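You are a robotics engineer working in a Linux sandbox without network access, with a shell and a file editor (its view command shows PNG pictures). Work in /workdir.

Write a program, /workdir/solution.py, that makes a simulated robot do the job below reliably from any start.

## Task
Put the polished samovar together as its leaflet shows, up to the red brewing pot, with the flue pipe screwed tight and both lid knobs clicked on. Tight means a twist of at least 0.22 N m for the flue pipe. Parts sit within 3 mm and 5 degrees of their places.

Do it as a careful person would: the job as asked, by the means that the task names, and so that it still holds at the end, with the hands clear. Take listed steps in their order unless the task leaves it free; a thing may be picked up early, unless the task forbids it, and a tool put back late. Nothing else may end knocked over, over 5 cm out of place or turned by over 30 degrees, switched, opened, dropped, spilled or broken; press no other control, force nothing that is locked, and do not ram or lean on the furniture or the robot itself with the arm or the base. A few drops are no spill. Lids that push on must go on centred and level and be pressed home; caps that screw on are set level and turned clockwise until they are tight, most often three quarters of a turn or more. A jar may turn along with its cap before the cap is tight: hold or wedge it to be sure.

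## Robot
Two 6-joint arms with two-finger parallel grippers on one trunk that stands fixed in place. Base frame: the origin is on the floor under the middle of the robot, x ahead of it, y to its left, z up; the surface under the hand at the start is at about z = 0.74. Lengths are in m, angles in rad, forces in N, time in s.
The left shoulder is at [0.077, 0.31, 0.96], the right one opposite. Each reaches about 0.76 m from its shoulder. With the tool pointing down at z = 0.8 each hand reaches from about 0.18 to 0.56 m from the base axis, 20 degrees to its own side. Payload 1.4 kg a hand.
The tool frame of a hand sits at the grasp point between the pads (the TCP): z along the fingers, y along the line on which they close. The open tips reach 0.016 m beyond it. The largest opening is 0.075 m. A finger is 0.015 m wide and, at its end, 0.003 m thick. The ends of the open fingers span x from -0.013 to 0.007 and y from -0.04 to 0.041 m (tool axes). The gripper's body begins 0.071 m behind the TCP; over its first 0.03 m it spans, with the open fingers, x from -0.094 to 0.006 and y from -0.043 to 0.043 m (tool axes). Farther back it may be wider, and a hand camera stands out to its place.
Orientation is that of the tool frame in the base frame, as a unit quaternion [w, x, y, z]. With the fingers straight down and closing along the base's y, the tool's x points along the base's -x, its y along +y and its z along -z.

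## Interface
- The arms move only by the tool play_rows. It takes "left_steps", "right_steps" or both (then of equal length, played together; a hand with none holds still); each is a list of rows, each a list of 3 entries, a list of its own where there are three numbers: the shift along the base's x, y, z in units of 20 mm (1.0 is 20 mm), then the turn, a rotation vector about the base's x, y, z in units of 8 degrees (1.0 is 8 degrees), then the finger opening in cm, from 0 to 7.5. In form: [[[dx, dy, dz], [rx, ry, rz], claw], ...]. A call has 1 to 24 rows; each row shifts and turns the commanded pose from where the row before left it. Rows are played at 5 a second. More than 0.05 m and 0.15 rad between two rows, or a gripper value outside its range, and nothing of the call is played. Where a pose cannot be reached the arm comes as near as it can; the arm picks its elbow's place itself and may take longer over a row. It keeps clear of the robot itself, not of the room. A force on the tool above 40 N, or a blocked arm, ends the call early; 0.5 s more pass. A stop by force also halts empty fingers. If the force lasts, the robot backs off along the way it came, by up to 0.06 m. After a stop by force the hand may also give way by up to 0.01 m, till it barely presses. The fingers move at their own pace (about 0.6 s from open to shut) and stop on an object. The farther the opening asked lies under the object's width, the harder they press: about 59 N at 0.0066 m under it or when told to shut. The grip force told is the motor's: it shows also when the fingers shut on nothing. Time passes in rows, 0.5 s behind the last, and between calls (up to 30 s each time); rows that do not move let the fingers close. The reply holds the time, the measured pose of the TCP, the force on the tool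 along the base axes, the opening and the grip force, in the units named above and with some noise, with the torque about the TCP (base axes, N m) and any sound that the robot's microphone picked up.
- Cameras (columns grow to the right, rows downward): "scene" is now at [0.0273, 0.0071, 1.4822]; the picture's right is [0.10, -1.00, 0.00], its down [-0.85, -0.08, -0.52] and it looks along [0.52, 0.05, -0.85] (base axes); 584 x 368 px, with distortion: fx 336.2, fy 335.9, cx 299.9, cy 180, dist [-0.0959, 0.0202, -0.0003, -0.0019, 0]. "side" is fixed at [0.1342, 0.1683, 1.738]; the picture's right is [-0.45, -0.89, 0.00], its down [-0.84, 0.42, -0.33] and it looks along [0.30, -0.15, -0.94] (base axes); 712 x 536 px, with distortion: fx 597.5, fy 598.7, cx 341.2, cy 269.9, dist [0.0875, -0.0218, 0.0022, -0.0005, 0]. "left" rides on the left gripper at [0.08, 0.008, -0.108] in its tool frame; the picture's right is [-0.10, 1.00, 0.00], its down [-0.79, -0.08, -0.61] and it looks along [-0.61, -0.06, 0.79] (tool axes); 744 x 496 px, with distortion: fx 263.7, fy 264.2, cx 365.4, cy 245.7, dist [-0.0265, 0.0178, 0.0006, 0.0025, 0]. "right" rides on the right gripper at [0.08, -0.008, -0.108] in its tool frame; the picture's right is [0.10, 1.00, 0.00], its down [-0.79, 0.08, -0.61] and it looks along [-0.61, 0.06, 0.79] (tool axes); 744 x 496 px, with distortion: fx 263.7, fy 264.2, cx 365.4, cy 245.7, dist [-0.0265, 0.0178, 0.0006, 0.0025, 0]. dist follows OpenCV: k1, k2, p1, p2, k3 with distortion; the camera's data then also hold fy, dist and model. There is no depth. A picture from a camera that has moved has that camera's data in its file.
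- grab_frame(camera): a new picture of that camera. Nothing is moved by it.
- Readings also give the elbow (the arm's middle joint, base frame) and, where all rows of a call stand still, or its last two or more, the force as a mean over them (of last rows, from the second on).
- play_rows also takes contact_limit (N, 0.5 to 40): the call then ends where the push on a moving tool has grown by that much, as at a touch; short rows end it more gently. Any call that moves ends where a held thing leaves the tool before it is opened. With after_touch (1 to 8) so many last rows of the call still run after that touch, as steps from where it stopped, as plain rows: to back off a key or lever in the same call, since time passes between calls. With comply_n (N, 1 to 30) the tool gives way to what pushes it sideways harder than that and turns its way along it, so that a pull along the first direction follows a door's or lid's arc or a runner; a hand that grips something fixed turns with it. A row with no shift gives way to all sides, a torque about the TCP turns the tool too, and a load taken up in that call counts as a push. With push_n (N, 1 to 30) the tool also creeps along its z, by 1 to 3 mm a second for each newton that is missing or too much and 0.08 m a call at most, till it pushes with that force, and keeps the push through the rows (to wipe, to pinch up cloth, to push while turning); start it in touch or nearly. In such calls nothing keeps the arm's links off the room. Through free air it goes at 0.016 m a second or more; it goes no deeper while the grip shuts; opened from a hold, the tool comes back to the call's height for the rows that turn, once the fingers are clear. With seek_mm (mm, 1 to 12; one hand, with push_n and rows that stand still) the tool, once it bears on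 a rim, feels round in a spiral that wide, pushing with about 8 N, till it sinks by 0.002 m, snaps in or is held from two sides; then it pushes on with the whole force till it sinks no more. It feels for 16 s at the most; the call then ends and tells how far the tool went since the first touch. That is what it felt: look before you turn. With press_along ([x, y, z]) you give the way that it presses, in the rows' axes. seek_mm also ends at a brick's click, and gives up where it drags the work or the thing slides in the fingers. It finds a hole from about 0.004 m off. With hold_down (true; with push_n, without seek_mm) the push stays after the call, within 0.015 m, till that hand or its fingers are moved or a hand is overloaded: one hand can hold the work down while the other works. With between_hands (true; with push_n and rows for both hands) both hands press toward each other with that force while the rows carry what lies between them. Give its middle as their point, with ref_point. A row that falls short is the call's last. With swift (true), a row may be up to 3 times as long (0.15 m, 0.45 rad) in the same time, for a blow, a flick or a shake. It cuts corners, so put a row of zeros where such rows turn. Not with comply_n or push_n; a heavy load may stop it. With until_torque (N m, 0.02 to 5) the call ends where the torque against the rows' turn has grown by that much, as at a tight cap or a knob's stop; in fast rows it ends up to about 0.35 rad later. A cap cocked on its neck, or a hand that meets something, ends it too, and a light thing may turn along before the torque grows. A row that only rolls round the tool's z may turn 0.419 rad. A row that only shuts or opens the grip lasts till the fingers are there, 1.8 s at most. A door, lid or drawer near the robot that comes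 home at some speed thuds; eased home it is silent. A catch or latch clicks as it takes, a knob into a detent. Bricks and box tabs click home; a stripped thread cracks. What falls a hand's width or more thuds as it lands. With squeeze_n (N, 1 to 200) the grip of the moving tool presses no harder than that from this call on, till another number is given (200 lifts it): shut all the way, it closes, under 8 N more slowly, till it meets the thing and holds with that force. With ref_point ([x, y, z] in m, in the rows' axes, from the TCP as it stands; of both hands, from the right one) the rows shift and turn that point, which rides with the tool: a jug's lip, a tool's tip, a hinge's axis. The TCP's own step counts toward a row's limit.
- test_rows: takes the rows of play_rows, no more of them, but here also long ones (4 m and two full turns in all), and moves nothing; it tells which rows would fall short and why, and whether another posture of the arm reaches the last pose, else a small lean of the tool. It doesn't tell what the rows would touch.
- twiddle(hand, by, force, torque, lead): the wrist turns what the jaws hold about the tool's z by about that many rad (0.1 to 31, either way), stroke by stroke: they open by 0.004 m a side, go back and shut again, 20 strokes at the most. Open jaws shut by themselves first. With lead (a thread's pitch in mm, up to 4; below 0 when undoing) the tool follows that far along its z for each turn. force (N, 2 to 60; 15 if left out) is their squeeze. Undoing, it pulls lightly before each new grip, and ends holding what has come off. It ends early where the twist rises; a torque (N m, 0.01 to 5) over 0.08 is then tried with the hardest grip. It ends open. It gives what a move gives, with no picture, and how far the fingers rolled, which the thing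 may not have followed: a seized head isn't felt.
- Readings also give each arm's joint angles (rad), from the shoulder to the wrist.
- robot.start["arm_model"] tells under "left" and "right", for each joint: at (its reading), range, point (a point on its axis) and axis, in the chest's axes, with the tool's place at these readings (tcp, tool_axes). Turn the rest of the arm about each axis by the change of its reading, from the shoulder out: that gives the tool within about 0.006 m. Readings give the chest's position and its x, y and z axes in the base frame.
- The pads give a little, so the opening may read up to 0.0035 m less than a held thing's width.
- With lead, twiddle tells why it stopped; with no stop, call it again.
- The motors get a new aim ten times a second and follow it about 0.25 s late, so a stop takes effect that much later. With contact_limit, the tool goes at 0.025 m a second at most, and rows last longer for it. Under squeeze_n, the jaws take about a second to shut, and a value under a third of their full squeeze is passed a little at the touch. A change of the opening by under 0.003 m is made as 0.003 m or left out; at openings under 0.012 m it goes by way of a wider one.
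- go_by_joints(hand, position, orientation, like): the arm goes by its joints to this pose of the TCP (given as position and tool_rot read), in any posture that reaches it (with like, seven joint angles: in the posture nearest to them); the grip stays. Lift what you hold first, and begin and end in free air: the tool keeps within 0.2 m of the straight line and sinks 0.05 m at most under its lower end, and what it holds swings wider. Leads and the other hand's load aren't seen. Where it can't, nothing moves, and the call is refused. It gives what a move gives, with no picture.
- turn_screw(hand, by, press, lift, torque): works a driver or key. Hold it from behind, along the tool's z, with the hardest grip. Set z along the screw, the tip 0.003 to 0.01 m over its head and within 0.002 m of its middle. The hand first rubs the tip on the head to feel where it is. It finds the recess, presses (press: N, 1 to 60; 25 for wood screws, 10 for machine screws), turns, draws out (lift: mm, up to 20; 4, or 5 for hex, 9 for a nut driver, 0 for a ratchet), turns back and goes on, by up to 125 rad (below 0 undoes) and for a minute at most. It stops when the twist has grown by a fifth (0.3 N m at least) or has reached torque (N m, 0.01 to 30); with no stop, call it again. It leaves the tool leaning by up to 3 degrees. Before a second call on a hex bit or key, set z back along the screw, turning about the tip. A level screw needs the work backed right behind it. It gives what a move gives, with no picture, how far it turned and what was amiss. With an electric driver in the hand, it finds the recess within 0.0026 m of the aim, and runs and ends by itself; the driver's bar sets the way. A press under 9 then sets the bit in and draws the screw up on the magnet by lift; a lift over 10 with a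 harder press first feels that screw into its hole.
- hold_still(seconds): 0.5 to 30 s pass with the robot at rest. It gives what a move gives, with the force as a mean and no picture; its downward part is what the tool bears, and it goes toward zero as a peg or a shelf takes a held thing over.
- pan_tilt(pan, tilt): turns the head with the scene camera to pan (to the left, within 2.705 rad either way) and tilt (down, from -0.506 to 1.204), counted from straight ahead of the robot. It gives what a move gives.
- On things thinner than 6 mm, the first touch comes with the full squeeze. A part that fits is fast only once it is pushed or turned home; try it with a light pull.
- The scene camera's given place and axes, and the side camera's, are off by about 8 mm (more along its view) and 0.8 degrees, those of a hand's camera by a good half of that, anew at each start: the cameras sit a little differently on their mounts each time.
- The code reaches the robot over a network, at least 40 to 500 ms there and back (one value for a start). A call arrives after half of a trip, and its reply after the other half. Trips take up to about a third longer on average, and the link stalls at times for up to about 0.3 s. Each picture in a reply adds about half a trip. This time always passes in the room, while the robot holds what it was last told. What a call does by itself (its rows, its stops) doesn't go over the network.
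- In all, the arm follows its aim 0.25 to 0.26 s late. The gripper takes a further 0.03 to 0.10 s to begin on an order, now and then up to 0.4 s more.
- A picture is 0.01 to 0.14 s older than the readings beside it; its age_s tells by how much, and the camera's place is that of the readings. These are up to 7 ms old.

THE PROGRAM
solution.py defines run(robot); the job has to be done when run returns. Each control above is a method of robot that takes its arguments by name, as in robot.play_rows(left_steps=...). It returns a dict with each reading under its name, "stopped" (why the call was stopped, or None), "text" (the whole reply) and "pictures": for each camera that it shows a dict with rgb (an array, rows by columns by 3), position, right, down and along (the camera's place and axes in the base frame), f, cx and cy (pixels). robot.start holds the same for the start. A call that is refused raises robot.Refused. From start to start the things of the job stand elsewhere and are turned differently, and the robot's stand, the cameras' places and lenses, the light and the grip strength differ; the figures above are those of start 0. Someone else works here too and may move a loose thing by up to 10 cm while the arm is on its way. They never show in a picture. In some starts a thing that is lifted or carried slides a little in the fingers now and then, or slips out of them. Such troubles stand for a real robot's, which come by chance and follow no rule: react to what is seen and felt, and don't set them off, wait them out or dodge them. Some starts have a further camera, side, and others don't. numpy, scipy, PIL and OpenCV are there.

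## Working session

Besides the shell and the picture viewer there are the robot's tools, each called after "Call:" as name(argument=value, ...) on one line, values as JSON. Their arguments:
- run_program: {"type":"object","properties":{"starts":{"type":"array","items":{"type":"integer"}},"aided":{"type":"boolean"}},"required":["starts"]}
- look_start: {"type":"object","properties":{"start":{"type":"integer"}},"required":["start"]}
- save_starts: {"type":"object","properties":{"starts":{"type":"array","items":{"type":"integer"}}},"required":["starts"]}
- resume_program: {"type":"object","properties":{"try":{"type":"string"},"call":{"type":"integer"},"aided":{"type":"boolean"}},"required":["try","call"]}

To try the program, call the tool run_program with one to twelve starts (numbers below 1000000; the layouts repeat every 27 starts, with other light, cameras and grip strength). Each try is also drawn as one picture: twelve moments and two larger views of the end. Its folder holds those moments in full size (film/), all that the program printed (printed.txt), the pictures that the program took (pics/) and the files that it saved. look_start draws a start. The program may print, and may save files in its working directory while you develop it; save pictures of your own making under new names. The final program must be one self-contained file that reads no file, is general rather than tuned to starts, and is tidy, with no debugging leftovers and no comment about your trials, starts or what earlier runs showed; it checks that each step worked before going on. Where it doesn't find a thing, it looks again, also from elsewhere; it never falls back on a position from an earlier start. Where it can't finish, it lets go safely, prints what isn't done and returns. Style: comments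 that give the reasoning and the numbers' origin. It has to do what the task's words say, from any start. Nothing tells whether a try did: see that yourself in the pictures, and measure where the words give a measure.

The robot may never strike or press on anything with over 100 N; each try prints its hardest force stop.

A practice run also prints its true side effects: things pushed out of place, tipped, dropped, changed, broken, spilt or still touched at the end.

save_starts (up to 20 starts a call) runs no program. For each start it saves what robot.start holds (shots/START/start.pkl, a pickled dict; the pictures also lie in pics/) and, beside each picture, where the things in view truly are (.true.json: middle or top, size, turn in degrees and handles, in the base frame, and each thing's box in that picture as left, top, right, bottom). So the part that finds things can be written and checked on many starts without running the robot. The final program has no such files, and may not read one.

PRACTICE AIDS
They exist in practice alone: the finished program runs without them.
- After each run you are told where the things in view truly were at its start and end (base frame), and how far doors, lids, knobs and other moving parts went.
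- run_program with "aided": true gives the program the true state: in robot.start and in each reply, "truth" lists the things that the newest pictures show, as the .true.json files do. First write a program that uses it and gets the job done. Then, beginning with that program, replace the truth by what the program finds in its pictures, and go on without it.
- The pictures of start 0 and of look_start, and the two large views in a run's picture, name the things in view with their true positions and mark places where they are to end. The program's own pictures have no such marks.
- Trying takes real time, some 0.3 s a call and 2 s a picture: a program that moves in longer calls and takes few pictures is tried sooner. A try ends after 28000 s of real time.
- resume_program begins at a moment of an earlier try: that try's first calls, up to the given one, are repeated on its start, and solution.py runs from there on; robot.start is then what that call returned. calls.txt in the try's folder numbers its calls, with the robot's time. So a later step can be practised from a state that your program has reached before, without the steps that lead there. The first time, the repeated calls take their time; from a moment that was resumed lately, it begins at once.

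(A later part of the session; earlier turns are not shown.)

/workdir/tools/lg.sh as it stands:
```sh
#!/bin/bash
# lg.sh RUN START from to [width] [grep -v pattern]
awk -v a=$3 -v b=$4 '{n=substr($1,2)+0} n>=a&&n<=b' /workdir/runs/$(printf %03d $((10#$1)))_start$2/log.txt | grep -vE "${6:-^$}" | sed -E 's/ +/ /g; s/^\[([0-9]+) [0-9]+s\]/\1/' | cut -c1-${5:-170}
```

```bash
cd /workdir && sh tools/lg.sh 041 120 0 125 220 | cut -c1-230 | tail -150
```

```text
15 way r 1 [ 0.2 0.8 1.2 0.5 -0. 0.4]
17 look r hold77 cap75 | TURN key lead 58.9 yaw 177 t0 true [ 621. -154.] [740. 795.] t0 y-3.0
17 VIEW lid right d 0.21 el 50 apart [] cpu 0.0
17 way r 1 [0.3 0.7 1.4 0.8 0. 0.1]
19 look r hold78 foot77 | TURN lid lead 7.2 yaw 65 t0 true [478. -94.] [740. 766.] t0 y-115.0
19 VIEW cap right d 0.20 el 50 apart [] cpu 0.0
19 way r 1 [ 0.4 0.9 1.1 0.5 -0. 0.4]
21 look r foot84 key72 | TURN cap lead 79.6 yaw 28 t0 true [606. -87.] [740. 769.] t0 y-145.0
21 VIEW crown right d 0.20 el 50 apart [] cpu 0.0
21 way r 1 [0.5 0.5 1.8 0.6 0. 0.1]
23 look r pot69 lid73 | TURN crown lead 127.1 yaw -101 t0 true [347. -45.] [740. 769.] t0 y-80.0
23 VIEW pipe right d 0.22 el 36 apart [] cpu 0.0
23 way r 1 [ 0.4 1. 0.9 0.5 -0. 0.4]
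25 look r key70 urn66 | TURN pipe lead 13.2 yaw 83 t90 true [601. 66.] [740. 774.] t90 y83.0
25 VIEW foot right d 0.22 el 24 apart [] cpu 0.0
25 way r 2 [0.8 0.6 1.8 0.1 0. 0.1]
27 look r lid80 urn73 | TURN foot lead 6.5 yaw 5 t0 true [486. 72.] [740. 812.] t0 y-177.0
27 VIEW knob right d 0.19 el 50 apart [] cpu 0.0
27 way r 1 [1.1 0.9 1.2 0.8 0. 0.1]
29 look r foot77 urn64 | TURN knob lead 47.2 yaw 172 t0 true [297. 140.] [740. 759.] t0 y-160.0
29 VIEW knob left d 0.19 el 50 apart [] cpu 0.0
29 way r 1 [-1.3 -0.1 1.8 1.2 -0. -0. ]
31 way l 1 [-0.7 0.5 1.9 0.5 -0. -0.3]
33 look l foot66 urn66 | TURN knob lead 36.3 yaw 162 t0 true [337. 195.] [740. 759.] t0 y99.0
33 VIEW urn left d 0.24 el 50 apart [] cpu 0.1
33 way l 2 [-0.1 0.5 1.5 0.5 -0.2 0.7]
35 look l foot74 pipe77 | TURN urn lead 19.3 yaw -112 t0 true [561. 271.] [740. 852.] t0 y-111.0
35 VIEW ring left d 0.20 el 50 apart [] cpu 0.0
35 way l 2 [ 0.3 0.3 2.1 0.5 -0. 0. ]
37 look l urn70 foot75 | TURN ring lead 98.5 yaw 59 t0 true [336. 263.] [740. 764.] t0 y-146.0
37 === STATE 0surveyed cpu 20
37 MOVE crown right cost 0.0 tilt 0 w 60 from [346.3 -46.9] to [ 380. -380. 740.]
37 way l 1 [ 1.3 -0.1 1.8 1.2 0. 0. ]
38 way r 1 [ 0.8 0.7 1.6 0.8 -0. 0. ]
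40 look r pot61 crow80 lid72 foot77 knob83
41 glide r err [ 0.5 0.1 -0.7] z 789.7 [1.8, 2.5, 0.8] L 
42 look r pot60 lid75 | crown q79 d0.0,0.0 [346.3 -47.2 740. ] t0.1 true [347. -45.] [740. 769.] t0 y-80.0
43 glide r err [-2. -0.9 0.6] z 771.9 [0.2, 0.3, 0.7] L 
44 glide r err [-2.1 -1.4 -0.1] z 771.3 [-3.1, -1.8, -0.1] L 
45 glide r err [1.3 0.8 0.5] z 771.9 [-3.1, -3.6, 0.2] L 
46 glide r err [-2.1 -1.9 -1.5] z 769.9 [3.1, 2.9, -1.6] L 
47 glide r err [-2.8 -2.5 -2.2] z 769.2 [-3.3, -2.9, 0.5] L 
48 glide r err [1.4 1.6 1.5] z 772.9 [2.0, 2.0, -1.2] L 
49 glide r err [1.3 1.5 0.3] z 771.7 [0.3, 0.0, 1.0] L 
53 opening 50.0 width 59.8 56.9
54 glide r err [ 0.1 0.5 -1.8] z 778.2 [0.4, 0.9, -3.2] 
55 look r pot62 lid72 | crown q77 d0.5,0.2 [346.8 -46.3 777.4] t0.1 true [348. -44.] [777. 806.] t0 y-80.0
55 way r 2 [-0.3 0.6 1.9 0.6 0. 0.1]
56 STOPPED stopped in row 4 (right hand): the held thing left the tool; the commanded pose is now the measured one
56 TEXT stopped in row 4 (right hand): the held thing left the tool; the commanded pose is now the measured one
57 TEXT heard: thud
57 PRINT Trying again: stopped in row 4 (right hand): the held thing left the tool; the commanded pose is now the measured one
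65 opening 75.0 width 75.0 0.1
66 glide r err [ 0.6 0.2 -1.8] z 930.5 [-1.8, -2.8, -3.5] 
67 look s urn74 hold75 pot74 foot82 pipe72 lid78 ring69 knob83 knob83
67 way r 1 [-1.3 -0.1 1.8 1.2 -0. -0. ]
69 look s urn74 hold77 pot74 foot80 pipe74 lid78 key73 ring70 hand65 hand67 cap81 knob83 knob83 | FIND crown NO
69 VIEW crown left d 0.20 el 50 apart [] cpu 0.0
69 way l 1 [-0.7 0.8 1. 1.2 -0. 0. ]
71 look l foot77 urn63 pipe78 lid77 pot70 hold79 key73 cap68 | FIND crown NO
71 VIEW crown right d 0.20 el 36 apart [80] cpu 0.0
71 way l 1 [ 1.3 -0.1 1.8 1.2 0. 0. ]
72 way r 1 [ 0.8 0.1 2.7 -0.7 0.4 -0.6]
74 look r pot71 lid80 foot76 urn67 pipe81 key72 cap76 knob80 knob86 | FIND crown NO
74 VIEW crown right d 0.20 el 36 apart [81, 73] cpu 0.0
74 way r 1 [ 0.6 0.8 1.1 1. 0. -1. ]
76 look r lid76 pot57 foot77 pipe79 urn80 cap77 | FIND crown NO
76 VIEW crown left d 0.20 el 50 apart [82, 76] cpu 0.0
76 way r 1 [-1.3 -0.1 1.8 1.2 -0. -0. ]
78 way l 1 [-1. 0.4 1.9 0.2 -0.1 0.3]
81 look l foot77 pot71 lid66 pipe69 hold75 key73 cap69 hand59 hand66 | FIND crown NO
81 VIEW crown left d 0.25 el 50 apart [89, 73] cpu 0.1
81 way l 2 [-0. 0.8 1.4 -0.1 -0.2 1.2]
83 look l urn57 | FIND crown NO
83 VIEW crown right d 0.38 el 36 apart [41, 81] cpu 0.2
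83 way l 2 [ 1.3 -0.1 1.8 1.2 0. 0. ]
85 way r 1 [ 0.8 1. 1.1 -0.1 0.2 -1.5]
88 look r pipe79 foot70 urn67 | FIND crown NO
88 VIEW crown right d 0.25 el 66 apart [93, 85] cpu 0.0
88 way r 1 [ 0.7 -0.2 2.3 0.8 0. 0.1]
90 look r pot72 hold77 lid75 foot74 pipe72 hand70 hand73 knob83 | FIND crown NO
90 VIEW crown right d 0.20 el 66 apart [68, 61] cpu 0.1
90 way r 1 [ 0.3 0.8 1.4 0.3 0.2 -1. ]
92 look r hold78 lid78 key72 foot74 cap73 | FIND crown NO
92 VIEW crown left d 0.25 el 66 apart [79, 89] cpu 0.0
92 way r 1 [-1.3 -0.1 1.8 1.2 -0. -0. ]
94 way l 1 [-0.7 0.2 2. 0.8 -0.1 0.3]
96 look l urn67 foot65 ring68 pipe57 lid67 knob72 knob78 cap61 | FIND crown NO
96 VIEW crown left d 0.20 el 66 apart [88, 57] cpu 0.0
96 way l 1 [-0.5 1. 1. 0.5 -0.2 1.2]
98 look l urn56 foot71 pipe72 lid76 pot65 key76 cap64 | FIND crown NO
98 VIEW crown left d 0.25 el 66 apart [64, 85] cpu 0.0
98 way l 3 [ 0.7 0.6 1.6 1.2 -0. 0.3]
101 look l urn64 ring75 foot64 pipe72 knob80 | FIND crown NO
101 VIEW crown left d 0.31 el 66 apart [74, 60] cpu 0.1
101 way l 2 [ 0.2 0.9 0.9 0.8 -0.2 1.6]
103 look l urn70 foot74 | FIND crown NO
103 VIEW crown right d 0.31 el 50 apart [110, 110] cpu 0.0
103 way l 1 [ 1.3 -0.1 1.8 1.2 0. 0. ]
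105 way r 1 [-0.2 -0.2 2.3 0.8 0.1 -0.4]
107 look r pot73 hold78 lid77 foot78 urn69 hand73 hand68 | FIND crown NO
107 VIEW crown right d 0.25 el 66 apart [88, 66] cpu 0.1
107 way r 1 [ 0.3 0.8 1.3 0.4 0.1 -1.5]
109 look r hold76 key72 lid76 hand59 cap82 | FIND crown NO
109 VIEW crown left d 0.25 el 50 apart [104, 98] cpu 0.0
109 way r 1 [-1.3 -0.1 1.8 1.2 -0. -0. ]
111 way l 1 [-0.7 -0.2 2.5 0.3 -0.3 0.5]
113 look l urn65 ring79 foot69 pipe70 lid64 hold69 knob76 knob73 key71 cap61 hand58 hand52 | FIND crown NO
113 VIEW crown left d 0.20 el 66 apart [82, 59] cpu 0.1
113 way l 1 [-0.5 1. 1. 0.5 -0.2 1.2]
115 look l urn61 foot70 pipe73 lid77 pot64 key78 cap62 | FIND crown NO
115 VIEW crown left d 0.31 el 50 apart [76, 91] cpu 0.0
115 way l 2 [0.8 0.8 1.1 1.4 0. 0.7]
117 look l urn65 foot69 ring79 pipe68 knob80 knob84 cap67 | FIND crown NO
117 VIEW crown left d 0.20 el 36 apart [46, 57] cpu 0.1
117 way l 1 [ 0.2 0.4 2.2 -0.5 0.2 -0.7]
119 look l urn64 | FIND crown NO
119 Traceback (most recent call last):
 File "solution.py", line 2736, in persist
 try: _persist2(h,seat)
 ~~~~~~~~~^^^^^^^^
 File "solution.py", line 2721, in persist
 save_state(h,f'{i}{SHORT[id(seat.kind.shape)] if seat else "foot"}');_persist(h,seat)
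 ~~~~~~~~^^^^^^^^
 File "solution.py", line 2574, in persist
 self.find_all(functools.partial(self.look_in_seat, seat))
 ~~~~~~~~~~~~~^^^^^^^^^^^^^^^^^^^^^^^^^^^^^^^^^^^^^^^^^^^^
 File "solution.py", line 2647, in g
 r=f(*a,**k)
 File "solution.py", line 2217, in find_all
 raise Stuck(f"{thing} cannot be found")
<run_path>.Stuck: the crown cannot be found
119 Traceback (most recent call last):
 File "solution.py", line 2750, in run
 for seat in [None,*SEATS[:3]]: h.persist(seat)
 ~~~~~~~~~^^^^^^
 File "solution.py", line 2736, in persist
 try: _persist2(h,seat)
 ~~~~~~~~~^^^^^^^^
 File "solution.py", line 2721, in persist
 save_state(h,f'{i}{SHORT[id(seat.kind.shape)] if seat else "foot"}');_persist(h,seat)
 ~~~~~~~~^^^^^^^^
 File "solution.py", line 2574, in persist
 self.find_all(functools.partial(self.look_in_seat, seat))
 ~~~~~~~~~~~~~^^^^^^^^^^^^^^^^^^^^^^^^^^^^^^^^^^^^^^^^^^^^
 File "solution.py", line 2647, in g
 r=f(*a,**k)
 File "solution.py", line 2217, in find_all
 raise Stuck(f"{thing} cannot be found")
<run_path>.Stuck: the crown cannot be found
```

```bash
cd /workdir && ls runs/041_start120 runs/041_start120/film && cat runs/041_start120/printed.txt | tail -20 && sed -n 50,62p runs/041_start120/calls.txt | cut -c1-400
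```

```text
runs/041_start120:
calls.txt
film
film.png
log.txt
pics
printed.txt
snaps.pkl
solution.py
state_0foot.pkl
state_0surveyed.pkl

runs/041_start120/film:
00_0s.png
01_28s.png
02_49s.png
03_61s.png
04_80s.png
05_104s.png
06_122s.png
07_137s.png
08_175s.png
09_199s.png
10_244s.png
11_283s.png
in find_all
    raise Stuck(f"{thing} cannot be found")
<run_path>.Stuck: the crown cannot be found

Traceback (most recent call last):
  File "solution.py", line 2786, in run
    raise RuntimeError('experiment over')
RuntimeError: experiment over
50 110.0 s play_rows
51 111.2 s play_rows
52 112.4 s play_rows
53 113.5 s play_rows
54 115.9 s play_rows
55 116.2 s grab_frame
56 117.9 s play_rows
57 119.0 s go_by_joints
58 119.9 s play_rows
59 120.9 s play_rows
60 122.1 s play_rows
61 123.3 s play_rows
62 124.6 s play_rows
```

```bash
cd /workdir && cat src/m_job.py
```

```text
# ----------------------------------------------------------------------------
# The job
# ----------------------------------------------------------------------------

class Seat:
    """Where a part belongs (mm), in the frame of the part `on` that centres it. They meet `entry` mm above
    that, and the part stands `proud` till it is fastened."""

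    def __init__(self, kind, on, at, entry, proud=0, rot=np.eye(3), grips=None):
        self.kind, self.on, self.rot, self.grips = kind, on, rot, grips
        self.at, self.entry, self.proud = np.array(at) * MM, entry * MM, proud * MM


SEATS = [  # in the leaflet's order
    Seat(RING, FOOT, (0, 0, 30), 10),
    Seat(URN, FOOT, (0, 0, 47), 18),
    Seat(PIPE, FOOT, (0, 0, 58), 14, proud=8, grips=[PIPE_END]),
    Seat(HANDLE, URN, (81, 0, 89.8), 11, rot=rot_x(np.pi / 2)),
    Seat(HANDLE, URN, (-81, 0, 89.8), 11, rot=rot_x(np.pi / 2)),
    Seat(KEY, URN, (0, -86, 27.2), 19),
    Seat(LID, PIPE, (0, 0, 95), 32),
    Seat(KNOB, LID, (44, 0, 13), 8.5, proud=1.5, grips=KNOB_SIDES),
    Seat(KNOB, LID, (-44, 0, 13), 8.5, proud=1.5, grips=KNOB_SIDES),
    Seat(CROWN, PIPE, (0, 0, 121), 15),
    Seat(POT, CROWN, (0, 0, 22), 7),
    Seat(CAP, POT, (0, 0, 51), 7),
]


class Job(Survey):
    def __init__(self, robot):
        super().__init__(robot)
        self.loose = [thing for thing in self.world.things if thing.kind.kg]
        self.site = None
        self.ghost = []  # clouds of points where the samovar is going to stand

    def on_table(self, margin, nearest):
        """Spots that are `margin` inside the table's edges, and at least `nearest` ahead of the robot."""
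        return GRID[np.all([GRID @ out < edge - margin for out, edge in self.world.table_edges], 0) & (GRID[..., 0] >= nearest)]

    def free_places(self, thing, rests):
        """Poses on the table, tilted by `rests`, in which `thing` has room: a list for each spot, the handiest first."""
        others = [other.skin() for other in self.world.things if other is not thing]
        taken = cKDTree(thinned(np.vstack(others + self.world.clutter + self.ghost)[:, :2], 5 * MM))
        lies = [thing.kind.on_table(pose(rot_x(rest * DEG))) for rest in rests]
        radius = max(length(apply(T, thing.shape.coarse_skin)[:, :2]).max() for T in lies)
        grid = self.on_table(0.7 * radius + 15 * MM, 0.26)
        room = taken.query(grid)[0]
        # An arm works best about 0.33 m from its shoulder.
        reach = np.min([length(grid - shoulder(side)[:2]) for side in SIDES], 0)
        merit = np.where(room > 25 * MM, np.minimum(room, radius + 0.06) - 2 * np.square(reach - 0.33), -FAR)
        while merit.max() > -FAR:
            spot = np.r_[grid[merit.argmax()], 0]
            merit[length(grid - spot[:2]) < 0.05] = -FAR
            poses = [turned(pose(at=spot), steps) @ T for T in lies for steps in range(0, TURNS, 2)]
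            yield [each for each in poses if taken.query(apply(each, thing.shape.coarse_skin)[:, :2])[0].min() > 14 * MM]

    def shift(self, thing, move):
        """Carries out a move that ends on the table."""
        self.pick(thing, move)
        self.lower(move.arm, lambda: move.goal)
        self.leave(move.arm)

    def stopover(self, planner, onward=lambda T: 0, as_it_is=False, above=0):
        """The best move to a free place, or to `above` m over one, counting the cost `onward(pose)` of going on from there."""
        thing, best, spots = planner.thing, Move(), 0
        picks, rests, tilt = planner.picks(), thing.kind.rests, angle_between(thing.pose()[:3, 2], EZ) / DEG
        if abs(tilt - rests[0]) < 20 and thing.parent not in self.arms:
            rests = rests[:1]
        # What lies on its head is laid over as far as a hand can lean, and falls the rest of the way.
        rests = [tilt] if as_it_is else [rest if abs(tilt - rest) < 105 else tilt - 76 for rest in rests if rest < tilt + 105]
        for poses in self.free_places(thing, rests) if picks else ():
            for T in (shifted(each, above * EZ) for each in poses):
                move = planner.best(picks, [T] if T[2, 2] > 0.9 else thing.kind.alike(T))
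                if move.cost < best.cost and (cost := move.cost + onward(move.goal)) < best.cost:
                    best = dataclasses.replace(move, cost=cost)
            spots += bool(best)
            if best.cost < picks[0].cost + 3 * spots:
                break
        return best

    def free_hands(self, but=None):
        for arm in self.arms:
            if arm.held and arm.held is not but:
                self.set_aside(arm.held)

    def holder_places(self):
        """The poses to which the holder may be slid: well within 5 cm and 30 degrees of where it was found."""
        middle = pose(at=self.the(HOLDER).middle())
        return [shifted(middle, 36 * MM * way[:3, 0]) @ pose(rot_z(turn * DEG)) @ inverse(middle) @ self.the(HOLDER).pose()
                for way in spins(360, 30) for turn in (-18, 0, 18)]

    def slide_holder(self, thing):
        """Slides the holder, to bring `thing` on it within reach, or else to clear the way to `thing`."""
        holder, planner = self.the(HOLDER), Planner(thing, but=self.world.things)
        load = [each for each in holder.group() if each is not thing]
        others = [each for each in self.world.things if not each.rides_on(holder)]

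        def start(T):
            return T @ thing.local if thing.parent is holder else thing.pose()

        def met(T):
            return [other for other in others if holder.shape.distance(apply(inverse(T), other.skin()), 12 * MM).min() < 12 * MM]

        def cost(T):
            moved = [apply(T @ inverse(holder.pose()), each.skin()) for each in load]
            return Planner(thing, but=[holder, *self.loose], also=moved).pick_cost(start(T)) + len(met(T))

        places = [T for T in self.holder_places if planner.picks(start(T))
                  and all(other in self.loose and other is not thing for other in met(T))]
        if not places or cost(goal := min(places, key=cost)) == np.inf and thing in others:
            raise Setback(f"no hand can get at {thing}")
        for other in met(goal):
            self.set_aside(other, 1)
        move = self.prepare(holder, [goal])
        self.grasp(holder, move)
        move.arm.glide(goal @ inverse(holder.local), pace=3 * MM)
        self.leave(move.arm)

    def make_way(self, thing, depth):
        """Sets aside a part that keeps the hands from `thing`."""
        near = sorted((other for other in self.loose if other is not thing),
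                      key=lambda other: length(other.middle() - thing.middle()))[:5]
        for group in (group for count in (1, 2) for group in itertools.combinations(near, count)):
            if depth < 2 and Planner(thing, but=group).picks():
                return self.set_aside(group[0], depth + 1)
        if depth or thing.kind is HOLDER:
            raise Setback(f"no hand can get at {thing}")
        self.slide_holder(thing)

    def set_aside(self, thing, depth=0):
        self.free_hands(but=thing)
        for _ in range(2):
            if not Planner(thing).picks():
                self.make_way(thing, depth)
        planner = Planner(thing)
        move = (self.stopover(planner, Planner(thing, also=self.ghost).pick_cost) or self.stopover(planner, as_it_is=True)
                or self.stopover(planner, as_it_is=True, above=12 * MM))  # the fingertips may reach below a small part
        if not move:
            raise Setback(f"there is no room to set {thing} aside")
        self.shift(thing, move)

    def prepare(self, thing, goals, rise=HOVER, grips=None):
        """A move that takes `thing` to one of `goals`, with one of `grips`. If there is none, makes one
        possible: by setting the thing down elsewhere to grip it anew, or by clearing away what is in the way."""
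        def direct(start=None):
            return planner.best(planner.picks(start, grips), goals, rise)

        self.free_hands(but=thing)
        for other in self.loose:
            if thing in self.loose and other is not thing and other.hangs_over(thing) and Planner(other).picks():
                self.set_aside(other, 1)
        for _ in range(4):
            planner = Planner(thing)
            if not planner.picks():
                self.make_way(thing, 0)
            elif move := direct():
                return move
            elif thing not in self.loose:
                break
            elif move := self.stopover(planner, lambda T: direct(T).cost):
                self.shift(thing, move)
            else:
                self.set_aside(thing)
        raise Setback(f"no hand can take {thing} to its place")

    def choose_site(self):
        """The urn's pose over the table: with its tap to the robot, in reach of both arms, and where
        the fewest parts have to make way."""
        def in_the_way(site):
            outline = cKDTree(apply(site, URN.shape.coarse_skin)[:, :2])
            near = [thing for thing in self.loose if thing.kind not in (FOOT, RING, URN)
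                    and outline.query(thing.middle()[:2])[0] < 40 * MM]
            return len({*near, *self.lying_on(site)})

        def nearer_shoulder(point):
            return min(map(shoulder, SIDES), key=lambda each: length(point - each))[:2]

        # The foot's pads lie 46 mm from its middle. To screw the pipe, a hand has to point straight
        # down at z = 0.93, which it can up to 0.42 m from its shoulder.
        spots = self.on_table(56 * MM, 0.32)
        reach = length(spots - nearer_shoulder(self.the(PIPE).middle() + 0.1 * EY))
        costs = np.square((spots - [0.34, 0.03]) / [0.06, 0.07]).sum(1) + 300 * np.maximum(reach - 0.4, 0)
        facing = nearer_shoulder(self.the(HOLDER).middle())
        sites = [(costs[k], pose(rot_z(bearing(facing - spots[k]) + np.pi / 2), (*spots[k], TABLE_Z))) for k in costs.argsort()[:450:3]]
        return min(sites, key=lambda site: site[0] + in_the_way(site[1]))[1]

    def lying_on(self, site):
        return [thing for thing in self.loose if thing.kind is not FOOT
                and length(apply(thing.pose(), thing.shape.coarse_skin)[:, :2] - site[:2, 3]).min() < 74 * MM]

    def place_foot(self):
        foot, self.ghost = self.the(FOOT), []
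        self.free_hands(but=foot)
        self.site = site = self.choose_site()
        self.ghost = [apply(site, kind.shape.skin + height * MM * EZ) for kind, height in ((URN, 47), (POT, 201))]
        for thing in self.lying_on(site):
            self.set_aside(thing)
        self.shift(foot, self.prepare(foot, FOOT.alike(site)))
        self.loose.remove(foot)

    def clear_round_site(self):
        """Sets aside the parts that the hands could hardly get at once the urn stands."""
        for thing in self.loose:
            if thing.kind is not URN and length(thing.middle() - self.the(FOOT).middle()) < 0.2:
                now, later = (Planner(thing, but=self.loose, also=also).picks() for also in ((), self.ghost))
                if now and (len(later) < len(now) / 6 or later[0].cost > now[0].cost + 2):
                    self.set_aside(thing)

    def stand_ready(self, thing, seat):
        """Stands `thing` upright where a hand can take it to its seat with the grip that this needs."""
        def ready(start=None):
            return planner.best(planner.picks(start, seat.grips), thing.kind.alike(self.pose_of(seat)), seat.entry + 20 * MM)

        for _ in range(3):
            planner = Planner(thing)
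            if ready():
                return
            good = (poses for poses in self.free_places(thing, [0]) if poses and ready(poses[0]))
            self.shift(thing, self.prepare(thing, sum(itertools.islice(good, 3), [])))
            self.examine(thing)
        raise Setback(f"{thing} does not stay upright")

    def pose_of(self, seat):
        """The urn is turned to suit the foot's six pads, and every later part to suit the urn."""
        yaw = bearing(self.the(URN).pose()[:, 0])
        if seat.kind in (RING, URN):
            yaw = bearing(self.site[:, 0])
            yaw += wrap(bearing(self.the(FOOT).pose()[:, 0]) - yaw, np.pi / 3)
        at = apply(self.the(seat.on).pose(), seat.at)
        if seat.kind in (POT, CAP):  # half way back to the samovar's axis, or errors would add up along the stack
            at[:2] = (at + self.the(PIPE).middle())[:2] / 2
        return pose(rot_z(yaw) @ seat.rot, at)

    def nearest_fit(self, thing, seat):
        return min(thing.kind.alike(self.pose_of(seat)), key=lambda T: length(change_between(T, thing.pose())))

    def sits(self, thing, seat):
        """Whether it is well within the 3 mm and 5 degrees asked for."""
        off = change_between(self.nearest_fit(thing, seat), thing.pose())
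        # These are centred and level once they are down, though a gleaming rim may make them look tilted.
        if thing.kind in (RING, CROWN, CAP) and off[2] < 0.4 * MM:
            return length(off[:3]) < 4.5 * MM
        turn = off[3:5] if thing.kind.fold == TURNS else off[3:]
        return length(off[:3]) < 2.4 * MM and length(turn) < 3.7 * DEG

    def bring(self, thing, seat):
        """Puts `thing` into its seat, and keeps hold of it."""
        kind, self.world.heard = thing.kind, ""
        if kind is URN:
            self.clear_round_site()
        if kind is PIPE:
            self.stand_ready(thing, seat)
        turns = kind.alike(pose())
        if kind is KEY and not any(pick.grip in KEY_BOW for pick in Planner(thing, but=self.loose).picks()):
            turns = spins(360, 15)  # it has fallen over: it goes in at any angle, and is turned at the next attempt
        move = self.prepare(thing, self.pose_of(seat) @ turns, seat.entry + 20 * MM, seat.grips)
        turn = min(turns, key=lambda T: np.abs(self.pose_of(seat) @ T - move.goal).sum())
        self.pick(thing, move)
        self.lower(move.arm, lambda: self.pose_of(seat) @ turn, self.the(seat.on), seat.entry, seat.proud)
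        thing.seat = seat

    def fit(self, seat):
        under = self.the(seat.on)
        thing = min((thing for thing in self.loose if thing.kind is seat.kind),
                    key=lambda thing: (thing.parent not in self.arms, length(thing.middle() - self.pose_of(seat)[:3, 3])))
        if not thing.seat:
            self.bring(thing, seat)
        elif picks := Planner(thing).picks(grips=seat.grips):
            self.grasp(thing, picks[0])
        else:
            raise Setback(f"no hand can get at {thing} in its seat")
        arm, fast = thing.parent, thing.kind is PIPE
        if thing.kind is PIPE:
            self.screw_tight(arm, lambda: self.pose_of(seat), under)
            # The last turn may have taken the foot along, with the urn or without it.
            self.world.loosen(under, spread((6, 6, 0), 0))
            self.world.loosen(self.the(URN), spread(0, (0, 0, 8)))
            Poll(under, spins(115, 6, first=-66)).count([self.eyes.picture(each) for each in self.busy])
        if thing.kind is KNOB:
            fast = self.click_on(arm)
        self.leave(arm, under, fast)
        if not fast and not self.sits(thing, seat):
            thing.seat = None
            raise Setback(f"{thing} does not sit right")
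        # Now its seat tells its height and tilt better than the pictures do.
        self.world.loosen(thing, spread(0.7, 1))
        self.world.insist(under, thing, self.nearest_fit(thing, seat),
                          spread((0.4 if fast else 1.5,) * 2 + (0.3,), (0.3, 0.3, 999)), pose(at=thing.middle()))
        self.loose.remove(thing)

    def look_in_seat(self, seat, picture, thing):
        """A part that is not on the table may have fallen into its seat."""
        if seat and not thing.found and thing.kind is seat.kind:
            under, before = self.the(seat.on), self.world.state()
            self.world.reset(thing, under, inverse(under.pose()) @ shifted(self.pose_of(seat), seat.proud / 2 * EZ), spread(3, 5))
            if not Poll(thing, thing.mix_ups()).count([picture]):
                return self.world.restore(before)
            thing.set_found(True)
            thing.seat = seat if seat.proud else None

    def back_off(self):
        """Gets the hand clear after a setback. It keeps what it carries, but lifts nothing that may be fastened."""
        for arm in self.busy[:1]:
            arm.balked.append(arm.pose())
            with contextlib.suppress(Setback):
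                arm.send([arm.command])  # fingers that are empty now shut
            if arm.has_dropped():
                arm.held.set_found(False)
                self.let_go(arm, None)
            elif arm.held and (arm.held.seat or arm.held.kind is HOLDER):
                self.let_go(arm, arm.held.seat and self.the(arm.held.seat.on))
            elif not arm.held and arm.grip:
                arm.set_opening(arm.grip.opening)
            with contextlib.suppress(Setback):
                self.park(self.other(arm))
            if arm.pose()[2, 3] < 1.03:
                self.rise(arm, 60 * MM)

    def persist(self, seat=None):
        """Does one step of the leaflet, as often as it takes. The first step, without a seat, is the foot's."""
        for attempt in range(8):
            try:
                if attempt:
                    self.back_off()
                if attempt or seat:
                    self.eyes.glance()
                if self.missing():
                    self.find_all(functools.partial(self.look_in_seat, seat))
                for thing in sorted(self.loose, key=lambda thing: thing.middle()[1]):
                    if not thing.examined:
                        if thing.parent in self.arms:
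                            self.set_aside(thing)
                        self.examine(thing)
                return self.fit(seat) if seat else self.place_foot()
            except Setback as setback:
                print(f"Trying again: {setback}")
        raise Stuck("too many setbacks")

    def withdraw(self):
        """Sets down what is held, and parks the arms."""
        self.ghost = []
        for attempt in range(5):
            with contextlib.suppress(Setback):
                if attempt or self.loose:
                    self.back_off()
                self.free_hands()
                for arm in self.busy[::-1] + self.arms:
                    self.park(arm)
                return


def run(robot):
    job = Job(robot)
    try:
        for seat in [None, *SEATS]:
            job.persist(seat)
    except Exception as reason:  # whatever has gone wrong, the hands still have to let go safely
        print(f"Giving up: {reason}. Not fitted: {', '.join(map(str, job.loose))}.")
    job.withdraw()
```

```bash
cd /workdir && cat src/k_work.py src/g_motion.py
```

```text
# ----------------------------------------------------------------------------
# Picking and placing
# ----------------------------------------------------------------------------

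PARKED = np.array([1.3, -0.1, 1.75, 1.2, 0, 0])  # out to the side, clear of the table and of the head's view
OVERLOOK = np.array([-0.5, 0.1, 1.6, 1.2, 0, 0])  # high over the middle of the table


def clearing(tool, thing):
    """How far the tool has to rise for its fingertips to be just above the thing."""
    return (thing.skin() @ way_in(tool)).max() - (apply(tool, TIP_CORNERS) @ way_in(tool)).min() + 6 * MM


class Hands:
    def __init__(self, robot):
        self.robot, self.world = robot, World()
        self.arms = [Arm(robot, self.world, side) for side in SIDES]
        self.eyes = Eyes(robot, self.world)
        self.busy = []  # the arm at work, and the other if it is watching

    def other(self, arm):
        return next(each for each in self.arms if each is not arm)

    def missing(self):
        return [thing for thing in self.world.things if not thing.found]

    def expect_all(self):
        for thing in self.missing():
            raise Setback(f"{thing} has been moved")

    def go(self, arm, posture):
        if slack(posture) < 0 or not (way := Space(arm).way_to(posture)):
            raise Setback(f"the {arm.side} arm finds no way")
        arm.follow(way, 25 * MM if arm.held else 35 * MM)

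    def park(self, arm):
        if np.abs(arm.q - arm.mirrored(PARKED)).max() > 0.15:
            self.go(arm, arm.mirrored(PARKED))

    def travel(self, arm, T):
        self.park(self.other(arm))
        self.busy = [arm]
        self.go(arm, arm.posture(T))

    def watch(self, thing, T, tools):
        """One camera is unsure of distance. So the other hand looks at `thing`, at T, from another side,
        where it is out of the way of a hand that works at the poses `tools`."""
        arm, other = self.busy[0], self.other(self.busy[0])
        blocking = [item for tool in tools for item in arm.shapes(arm.posture(tool))]
        _, view = viewpoint([other], thing, T, 55 * DEG, [arm.camera.pose()[:3, 3]], blocking)
        if view is not None and (way := Space(other).way_to(other.posture(view))):
            other.follow(way, 35 * MM)
            self.busy = [arm, other]

    def grasp(self, thing, move):
        arm, grip = move.arm, move.grip

        def tool(height):
            T = thing.pose() @ grip.askew @ move.tool
            return shifted(T, height * way_in(T))

        # The fingers take their new opening at once, so they must have room for that where they are.
        space = Space(arm)
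        if min(space.gaps(arm.q, each, 6 * MM).min() for each in np.linspace(arm.opening, grip.opening, 6)) < 5 * MM:
            self.park(arm)
        arm.grip, arm.opening, clear = grip, grip.opening, clearing(tool(0), thing)
        self.travel(arm, tool(max(HOVER, clear)))
        self.world.loosen(thing, spread((0.7, 0.7, 0), (0, 0, 1)), pose(at=thing.middle()))
        self.eyes.take_stock(self.eyes.picture(arm), within=0.33)
        self.expect_all()
        for _ in range(3):
            arm.settle(tool(clear), within=1.2 * MM)
            self.eyes.check([arm], thing)
            if length((tool(clear) - arm.pose())[:2, 3]) < 2 * MM:
                break
        arm.settle(tool(0), within=1 * MM)
        arm.set_opening(max(grip.width - 10 * MM, 0), step=8 * MM)
        if abs(arm.width + 1 * MM - grip.width) > 3 * MM:
            thing.call_in_doubt()
            raise Setback(f"the fingers have not got hold of {thing}")
        self.take_hold(arm, thing)
        thing.local = thing.local @ grip.askew

    def pick(self, thing, move):
        """Takes `thing`, unless it is in the hand already, and lifts it clear."""
        arm, under = move.arm, thing.parent
        if arm.held is thing:
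            return
        self.grasp(thing, move)
        low = arm.pose()
        self.rise(arm, HOVER)
        _, quality = self.eyes.look([arm], thing)
        # If it looks wrong again and again, that is rather a matter of the light.
        if quality is not None and quality < FITS - 0.06 * thing.put_back:
            thing.put_back += 1
            thing.call_in_doubt()
            arm.glide(low, pace=4 * MM)
            self.leave(arm, under)
            raise Setback(f"{thing} has shifted in the fingers")

    def take_hold(self, arm, thing):
        self.world.attach(thing, arm)
        self.world.loosen(thing, spread((0.4, 1.5, 0.4), (2.5, 1, 2.5)), arm.pose() @ pose(at=PAD))
        arm.held, arm.load, arm.opening = thing, thing.kind.kg, 0

    def let_go(self, arm, parent):
        thing = arm.held
        self.world.attach(thing, parent)
        self.world.loosen(thing, spread(1, 2))
        arm.held, arm.load = None, 0.0
        arm.follow([arm.q], 5 * MM)  # without the load the arm would spring up
        arm.opening = arm.width
        arm.set_opening(arm.grip.opening, step=15 * MM)

    def rise(self, arm, by):
        """Lifts the hand, as far as it has room."""
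        for share in (1, 0.85, 0.7, 0.4):
            T = shifted(arm.pose(), share * by * way_in(arm.pose()))
            if slack(arm.posture(T)) > 0.02:
                return arm.glide(T)

    def leave(self, arm, under=None, fast=False):
        """Lets go of the held thing, draws back, and sees that it has stayed, unless it is `fast`."""
        thing = arm.held
        self.let_go(arm, under)
        if under:
            self.world.loosen(under.root(), spread((0.5, 0.5, 0), (0, 0, 0.5)))
        else:
            self.rests(thing)
        self.rise(arm, max(HOVER, clearing(arm.pose(), thing) + 6 * MM))
        (self.eyes.look if fast else self.eyes.check)(self.busy, thing, under)

    def rests(self, thing):
        """Takes it as known that `thing` rests on the table."""
        level = pose(at=thing.middle())
        self.world.loosen(thing, spread((0, 0, 2), (2, 2, 0)), level)
        self.world.insist(None, thing, thing.kind.at_rest(thing.pose()), spread((999, 999, 0.3), (0.2, 0.2, 999)), level)

    def lower(self, arm, goal, under=None, entry=0.0, proud=0.0):
        """Brings the held thing down to the pose `goal()`, on the part `under` or on the table. It meets
        that part `entry` m above this pose, and comes to rest `proud` m above it."""
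        thing = arm.held

        def tool(height, aside=0, steps=0):
            return shifted(turned(goal(), steps), height * EZ + aside) @ inverse(thing.local)

        def miss():
            return (thing.pose() - goal())[:3, 3]

        self.expect_all()
        self.travel(arm, tool(entry + 20 * MM))
        swept = [tool(0, 0, steps) for steps in range(0, TURNS, 2 if arm.grip is PIPE_END else TURNS)]
        self.watch(thing, shifted(goal(), entry * EZ),
                   [arm.pose()] + [T for T in swept + [tool(55 * MM)] if slack(arm.posture(T)) > 0])
        self.eyes.look(self.busy, thing, under)
        self.expect_all()
        for attempt in range(7):
            aside = min(attempt, 1) * 1.3 * MM * rot_z(2.4 * attempt) @ EX
            for _ in range(4):
                arm.settle(tool(entry + 5 * MM, aside), within=0.6 * MM if under else 3 * MM)
                self.eyes.look(self.busy, thing, under)
                if length((miss() - aside)[:2]) < 0.8 * MM or not under:
                    break
            # The arm is soft, so a step that is blocked presses with a few newtons only.
            height, last = miss()[2], FAR
            while height > proud + 0.8 * MM and last - height > 1.5 * MM:
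                arm.glide(tool(max(height - 7 * MM, proud - 1.5 * MM), aside), pace=3 * MM)
                height, last = miss()[2], height
            arm.bear_down(3)
            if miss()[2] > proud + 2 * MM:
                self.world.loosen(thing, spread(1, 1.5))
                pictures, _ = self.eyes.look(self.busy, thing, under)
                if attempt == 1 and under and under.kind in (URN, LID):  # they may have been turned unnoticed
                    Poll(under, spins(85, 6, first=-42)).count(pictures, to_beat=2.5)
            if miss()[2] < proud + (2.5 if under else 8) * MM:
                return
        thing.call_in_doubt()
        raise Setback(f"{thing} does not go in")

    def click_on(self, arm):
        """Presses a knob ever harder till it is heard to snap. Push fits take up to 25 N."""
        for push in range(8, 33, 4):
            if "snap" not in self.world.heard:
                arm.bear_down(push)
        arm.bear_down(2)
        return "snap" in self.world.heard

    def screw_tight(self, arm, goal, under):
        """Turns the pipe clockwise, stroke by stroke, till its twist is well over the 0.22 N m asked for."""
        pipe, twists = arm.held, [0.07]  # the wrist's own friction, in N m, which the median will tell better

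        def rolled(T, angle):
            axis = pose(at=goal()[:3, 3])
            return axis @ pose(rot_z(angle)) @ inverse(axis) @ T

        # Pushing down starts the thread. Once the twist rises, a harder push keeps the foot from
        # turning on the table; if it turns even so, the twist that it keeps up has to do.
        stiff = strained = 0
        for _ in range(30):
            T = arm.pose()
            while slack(arm.posture(T := rolled(T, -0.07 if stiff else -0.3))) > REACH_SLACK:
                T[2, 3] = arm.pose()[2, 3]
                arm.glide(T, push=15 + 2 * strained if stiff else 7)
                twist = arm.reply[arm.side + "_moment"][2]
                twists += [twist] * (twist < 0.2)
                twist -= np.median(twists)
                stiff = 4 if twist > 0.12 else max(stiff - 1, 0)
                strained += twist > 0.27
                if twist > 0.38 or strained > 5:
                    return arm.bear_down(2)
            self.let_go(arm, under)
            back = [arm.pose()]
            while slack(arm.posture(T := rolled(back[-1], 0.15))) > REACH_SLACK:
                back.append(T)
            arm.follow([arm.posture(T) for T in back], 10 * MM)
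            self.world.loosen(under, spread((1, 1, 0), (0, 0, 1)))
            self.eyes.look(self.busy, pipe, under.group()[0])
            turn = bearing(back[-1][:, 0]) - bearing(arm.grip.tools[0][:, 0])
            arm.settle(pose(rot_z(turn), np.r_[goal()[:2, 3], pipe.pose()[2, 3]]) @ arm.grip.tools[0], within=1 * MM)
            arm.set_opening(0)
            self.take_hold(arm, pipe)
        raise Setback("the flue pipe does not get tight")


# ----------------------------------------------------------------------------
# Moving an arm
# ----------------------------------------------------------------------------

class Setback(Exception):
    """A step has not worked; it may be tried again."""


class Arm(Linkage):
    # The joints are springs (N m / rad), and friction holds them this far (rad) behind their command.
    STIFFNESS = np.array([80, 80, 80, 10, 10, 10])
    FRICTION = np.array([0.007, 0.015, 0.008, 0.005, 0.005, 0.005])

    def __init__(self, robot, world, side):
        super().__init__(world, side, robot.start)
        world.arms.append(self)
        self.robot, self.reply = robot, robot.start
        self.command, self.sent = self.q, forward(side, self.q)
        self.lag = np.array([self.FRICTION, -self.FRICTION])  # as learnt, for each way of turning
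        self.opening = 75 * MM
        self.held = self.grip = None
        self.balked = []  # the tool's poses at setbacks

    def mirrored(self, posture):
        """A posture of the left arm, as this arm takes it."""
        return posture * [SIDES[self.side], 1, 1, 1, SIDES[self.side], SIDES[self.side]]

    def take_in(self, reply):
        self.reply = reply
        self.world.heard += str(reply.get("heard") or "")
        for arm in self.world.arms:
            arm.read(reply)

    def send(self, postures):
        """Commands these postures, one a row."""
        for first in range(0, len(postures), 24):
            rows = []
            for self.command in postures[first:first + 24]:
                # The robot rounds each row, so they are rounded here and the rest is carried on.
                T = forward(self.side, self.command)
                shift = (T - self.sent)[:3, 3].round(4)
                turn = vector_of(T[:3, :3] @ self.sent[:3, :3].T).round(3)
                self.sent = pose(rot_of(turn) @ self.sent[:3, :3], self.sent[:3, 3] + shift)
                rows.append([(shift / 0.02).tolist(), (turn / (8 * DEG)).tolist(),
                             float(np.clip(100 * self.opening, 0, 7.5))])
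            try:
                self.take_in(self.robot.play_rows(**{self.side + "_steps": rows}))
                why = self.reply["stopped"] or "short by" in self.reply["text"] and f"the {self.side} hand falls short"
            except self.robot.Refused as refusal:
                why = str(refusal)
            if why:
                self.resume()
                raise Setback(why)
            if self.has_dropped():
                raise Setback(f"{self.held} has slipped out")

    def has_dropped(self):
        """The fingers may have caught it again by its tip, but that hold would not last."""
        return self.held and self.width < 0.75 * self.grip.width - 2 * MM

    def resume(self):
        """Rows are relative, so after a stop the command is made a known pose again."""
        self.command = self.q + self.yield_to(self.q)
        self.sent = forward(self.side, self.command)
        x, y, z, w = Rotation.from_matrix(self.sent[:3, :3]).as_quat().tolist()
        try:
            self.take_in(self.robot.go_by_joints(
                hand=self.side, position=self.sent[:3, 3].tolist(), orientation=[w, x, y, z],
                like=self.reply[self.side + "_joint angles"]))
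        except self.robot.Refused:
            pass  # the stop has left the command near the tool, and the lag that is learnt takes up the rest

    def yield_to(self, q, push=0.0):
        """How far the joints give way under the load, and when it is pressed down with `push` N."""
        frames = self.frames_at(q)
        up, wrench = frames[-1][2, :3], np.zeros(6)
        if self.held:
            for force, spot in ((9.81 * self.load, self.held.shape.centre), (-push, np.zeros(3))):
                wrench += force * np.r_[up, np.cross(apply(self.held.local, spot), up)]
        return jacobian(frames).T @ wrench / self.STIFFNESS

    def follow(self, postures, pace, push=0.0, learn=False):
        """Goes through the postures at `pace` m a row, leading each joint by its friction."""
        way = np.vstack([self.q, postures])
        turning = np.clip(np.diff(way, axis=0) / 1.5e-3, -1, 1)
        aims = [q + self.yield_to(q, push) + self.lag[0] * (1 + t) / 2 + self.lag[1] * (1 - t) / 2
                for q, t in zip(way[1:], turning)]
        aims = np.clip(aims, JOINT_LOW - [0, 0, 0.1, 0, 0, 0], JOINT_HIGH)
        self.send(paced(self.side, np.vstack([self.command, aims]), pace))
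        if learn:
            self.lag += 0.5 * np.clip(way[-1] - self.q, -0.015, 0.015) * [turning[-1] == 1, turning[-1] == -1]
            self.lag = np.clip(self.lag, -0.04, 0.04)

    def line(self, A, B):
        """Postures along the straight way of the tool from A to B."""
        shift, turn = (B - A)[:3, 3], vector_of(B[:3, :3] @ A[:3, :3].T)
        shares = np.linspace(0, 1, int(max(length(shift) / 0.015, length(turn) / 0.1)) + 2)[1:]
        return [self.posture(pose(rot_of(s * turn) @ A[:3, :3], A[:3, 3] + s * shift)) for s in shares]

    def glide(self, T, pace=8 * MM, **options):
        """Moves the tool straight to T."""
        postures = self.line(self.pose(), T)
        if slack(postures[-1]) < -0.03:
            raise Setback("the hand cannot reach there")
        self.follow(postures, pace, **options)

    def settle(self, T, within):
        """Moves the tool straight to T in free air, and again till it is there, asking a little less each time."""
        spot, lag = self.held.local[:, 3] if self.held else [0, 0, 0, 1], self.lag.copy()
        for tolerance in within + np.array([0, 0, 0.2, 0.5, 0.8, 1.1, 1.5, 2, 2, 2, 2]) * MM:
            self.glide(T, learn=True)
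            if length((T - self.pose()) @ spot * [1, 1, 0.35, 0]) < tolerance:
                return
        self.lag = lag  # a hand that is blocked learns nothing about friction
        raise Setback(f"the {self.side} hand does not get to its place")

    def set_opening(self, opening, step=75 * MM):
        """Moves the fingers, by `step` at a time."""
        for self.opening in np.linspace(self.opening, opening, int(abs(opening - self.opening) / step) + 2)[1:]:
            self.send([self.command])

    def bear_down(self, push):
        """Rests the held thing where it is, and presses on it with `push` N."""
        self.follow([self.q], 5 * MM, push=9.81 * self.load + push)


def refined(postures, step):
    return np.vstack([postures[:1]] + [np.linspace(a, b, int(np.abs(b - a).max() / step) + 2)[1:]
                                       for a, b in zip(postures, postures[1:])])


def paced(side, postures, pace):
    """One posture a row, along straight lines in joint space."""
    fine = refined(postures, 0.04)
    tools = [forward(side, q) for q in fine]
    steps = np.array([change_between(A, B) for A, B in zip(tools, tools[1:])])
    rows = np.r_[0, np.maximum(length(steps[:, :3]) / pace, length(steps[:, 3:]) / 0.105).cumsum()]
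    # Start and stop gently; the fastest row is then 1.3 times the mean, still under 0.15 rad.
    share = np.linspace(0, 1, int(rows[-1]) + 2)[1:]
    marks = rows[-1] * (share - 0.3 * np.sin(2 * np.pi * share) / (2 * np.pi))
    return np.column_stack([np.interp(marks, rows, joint) for joint in fine.T])
```

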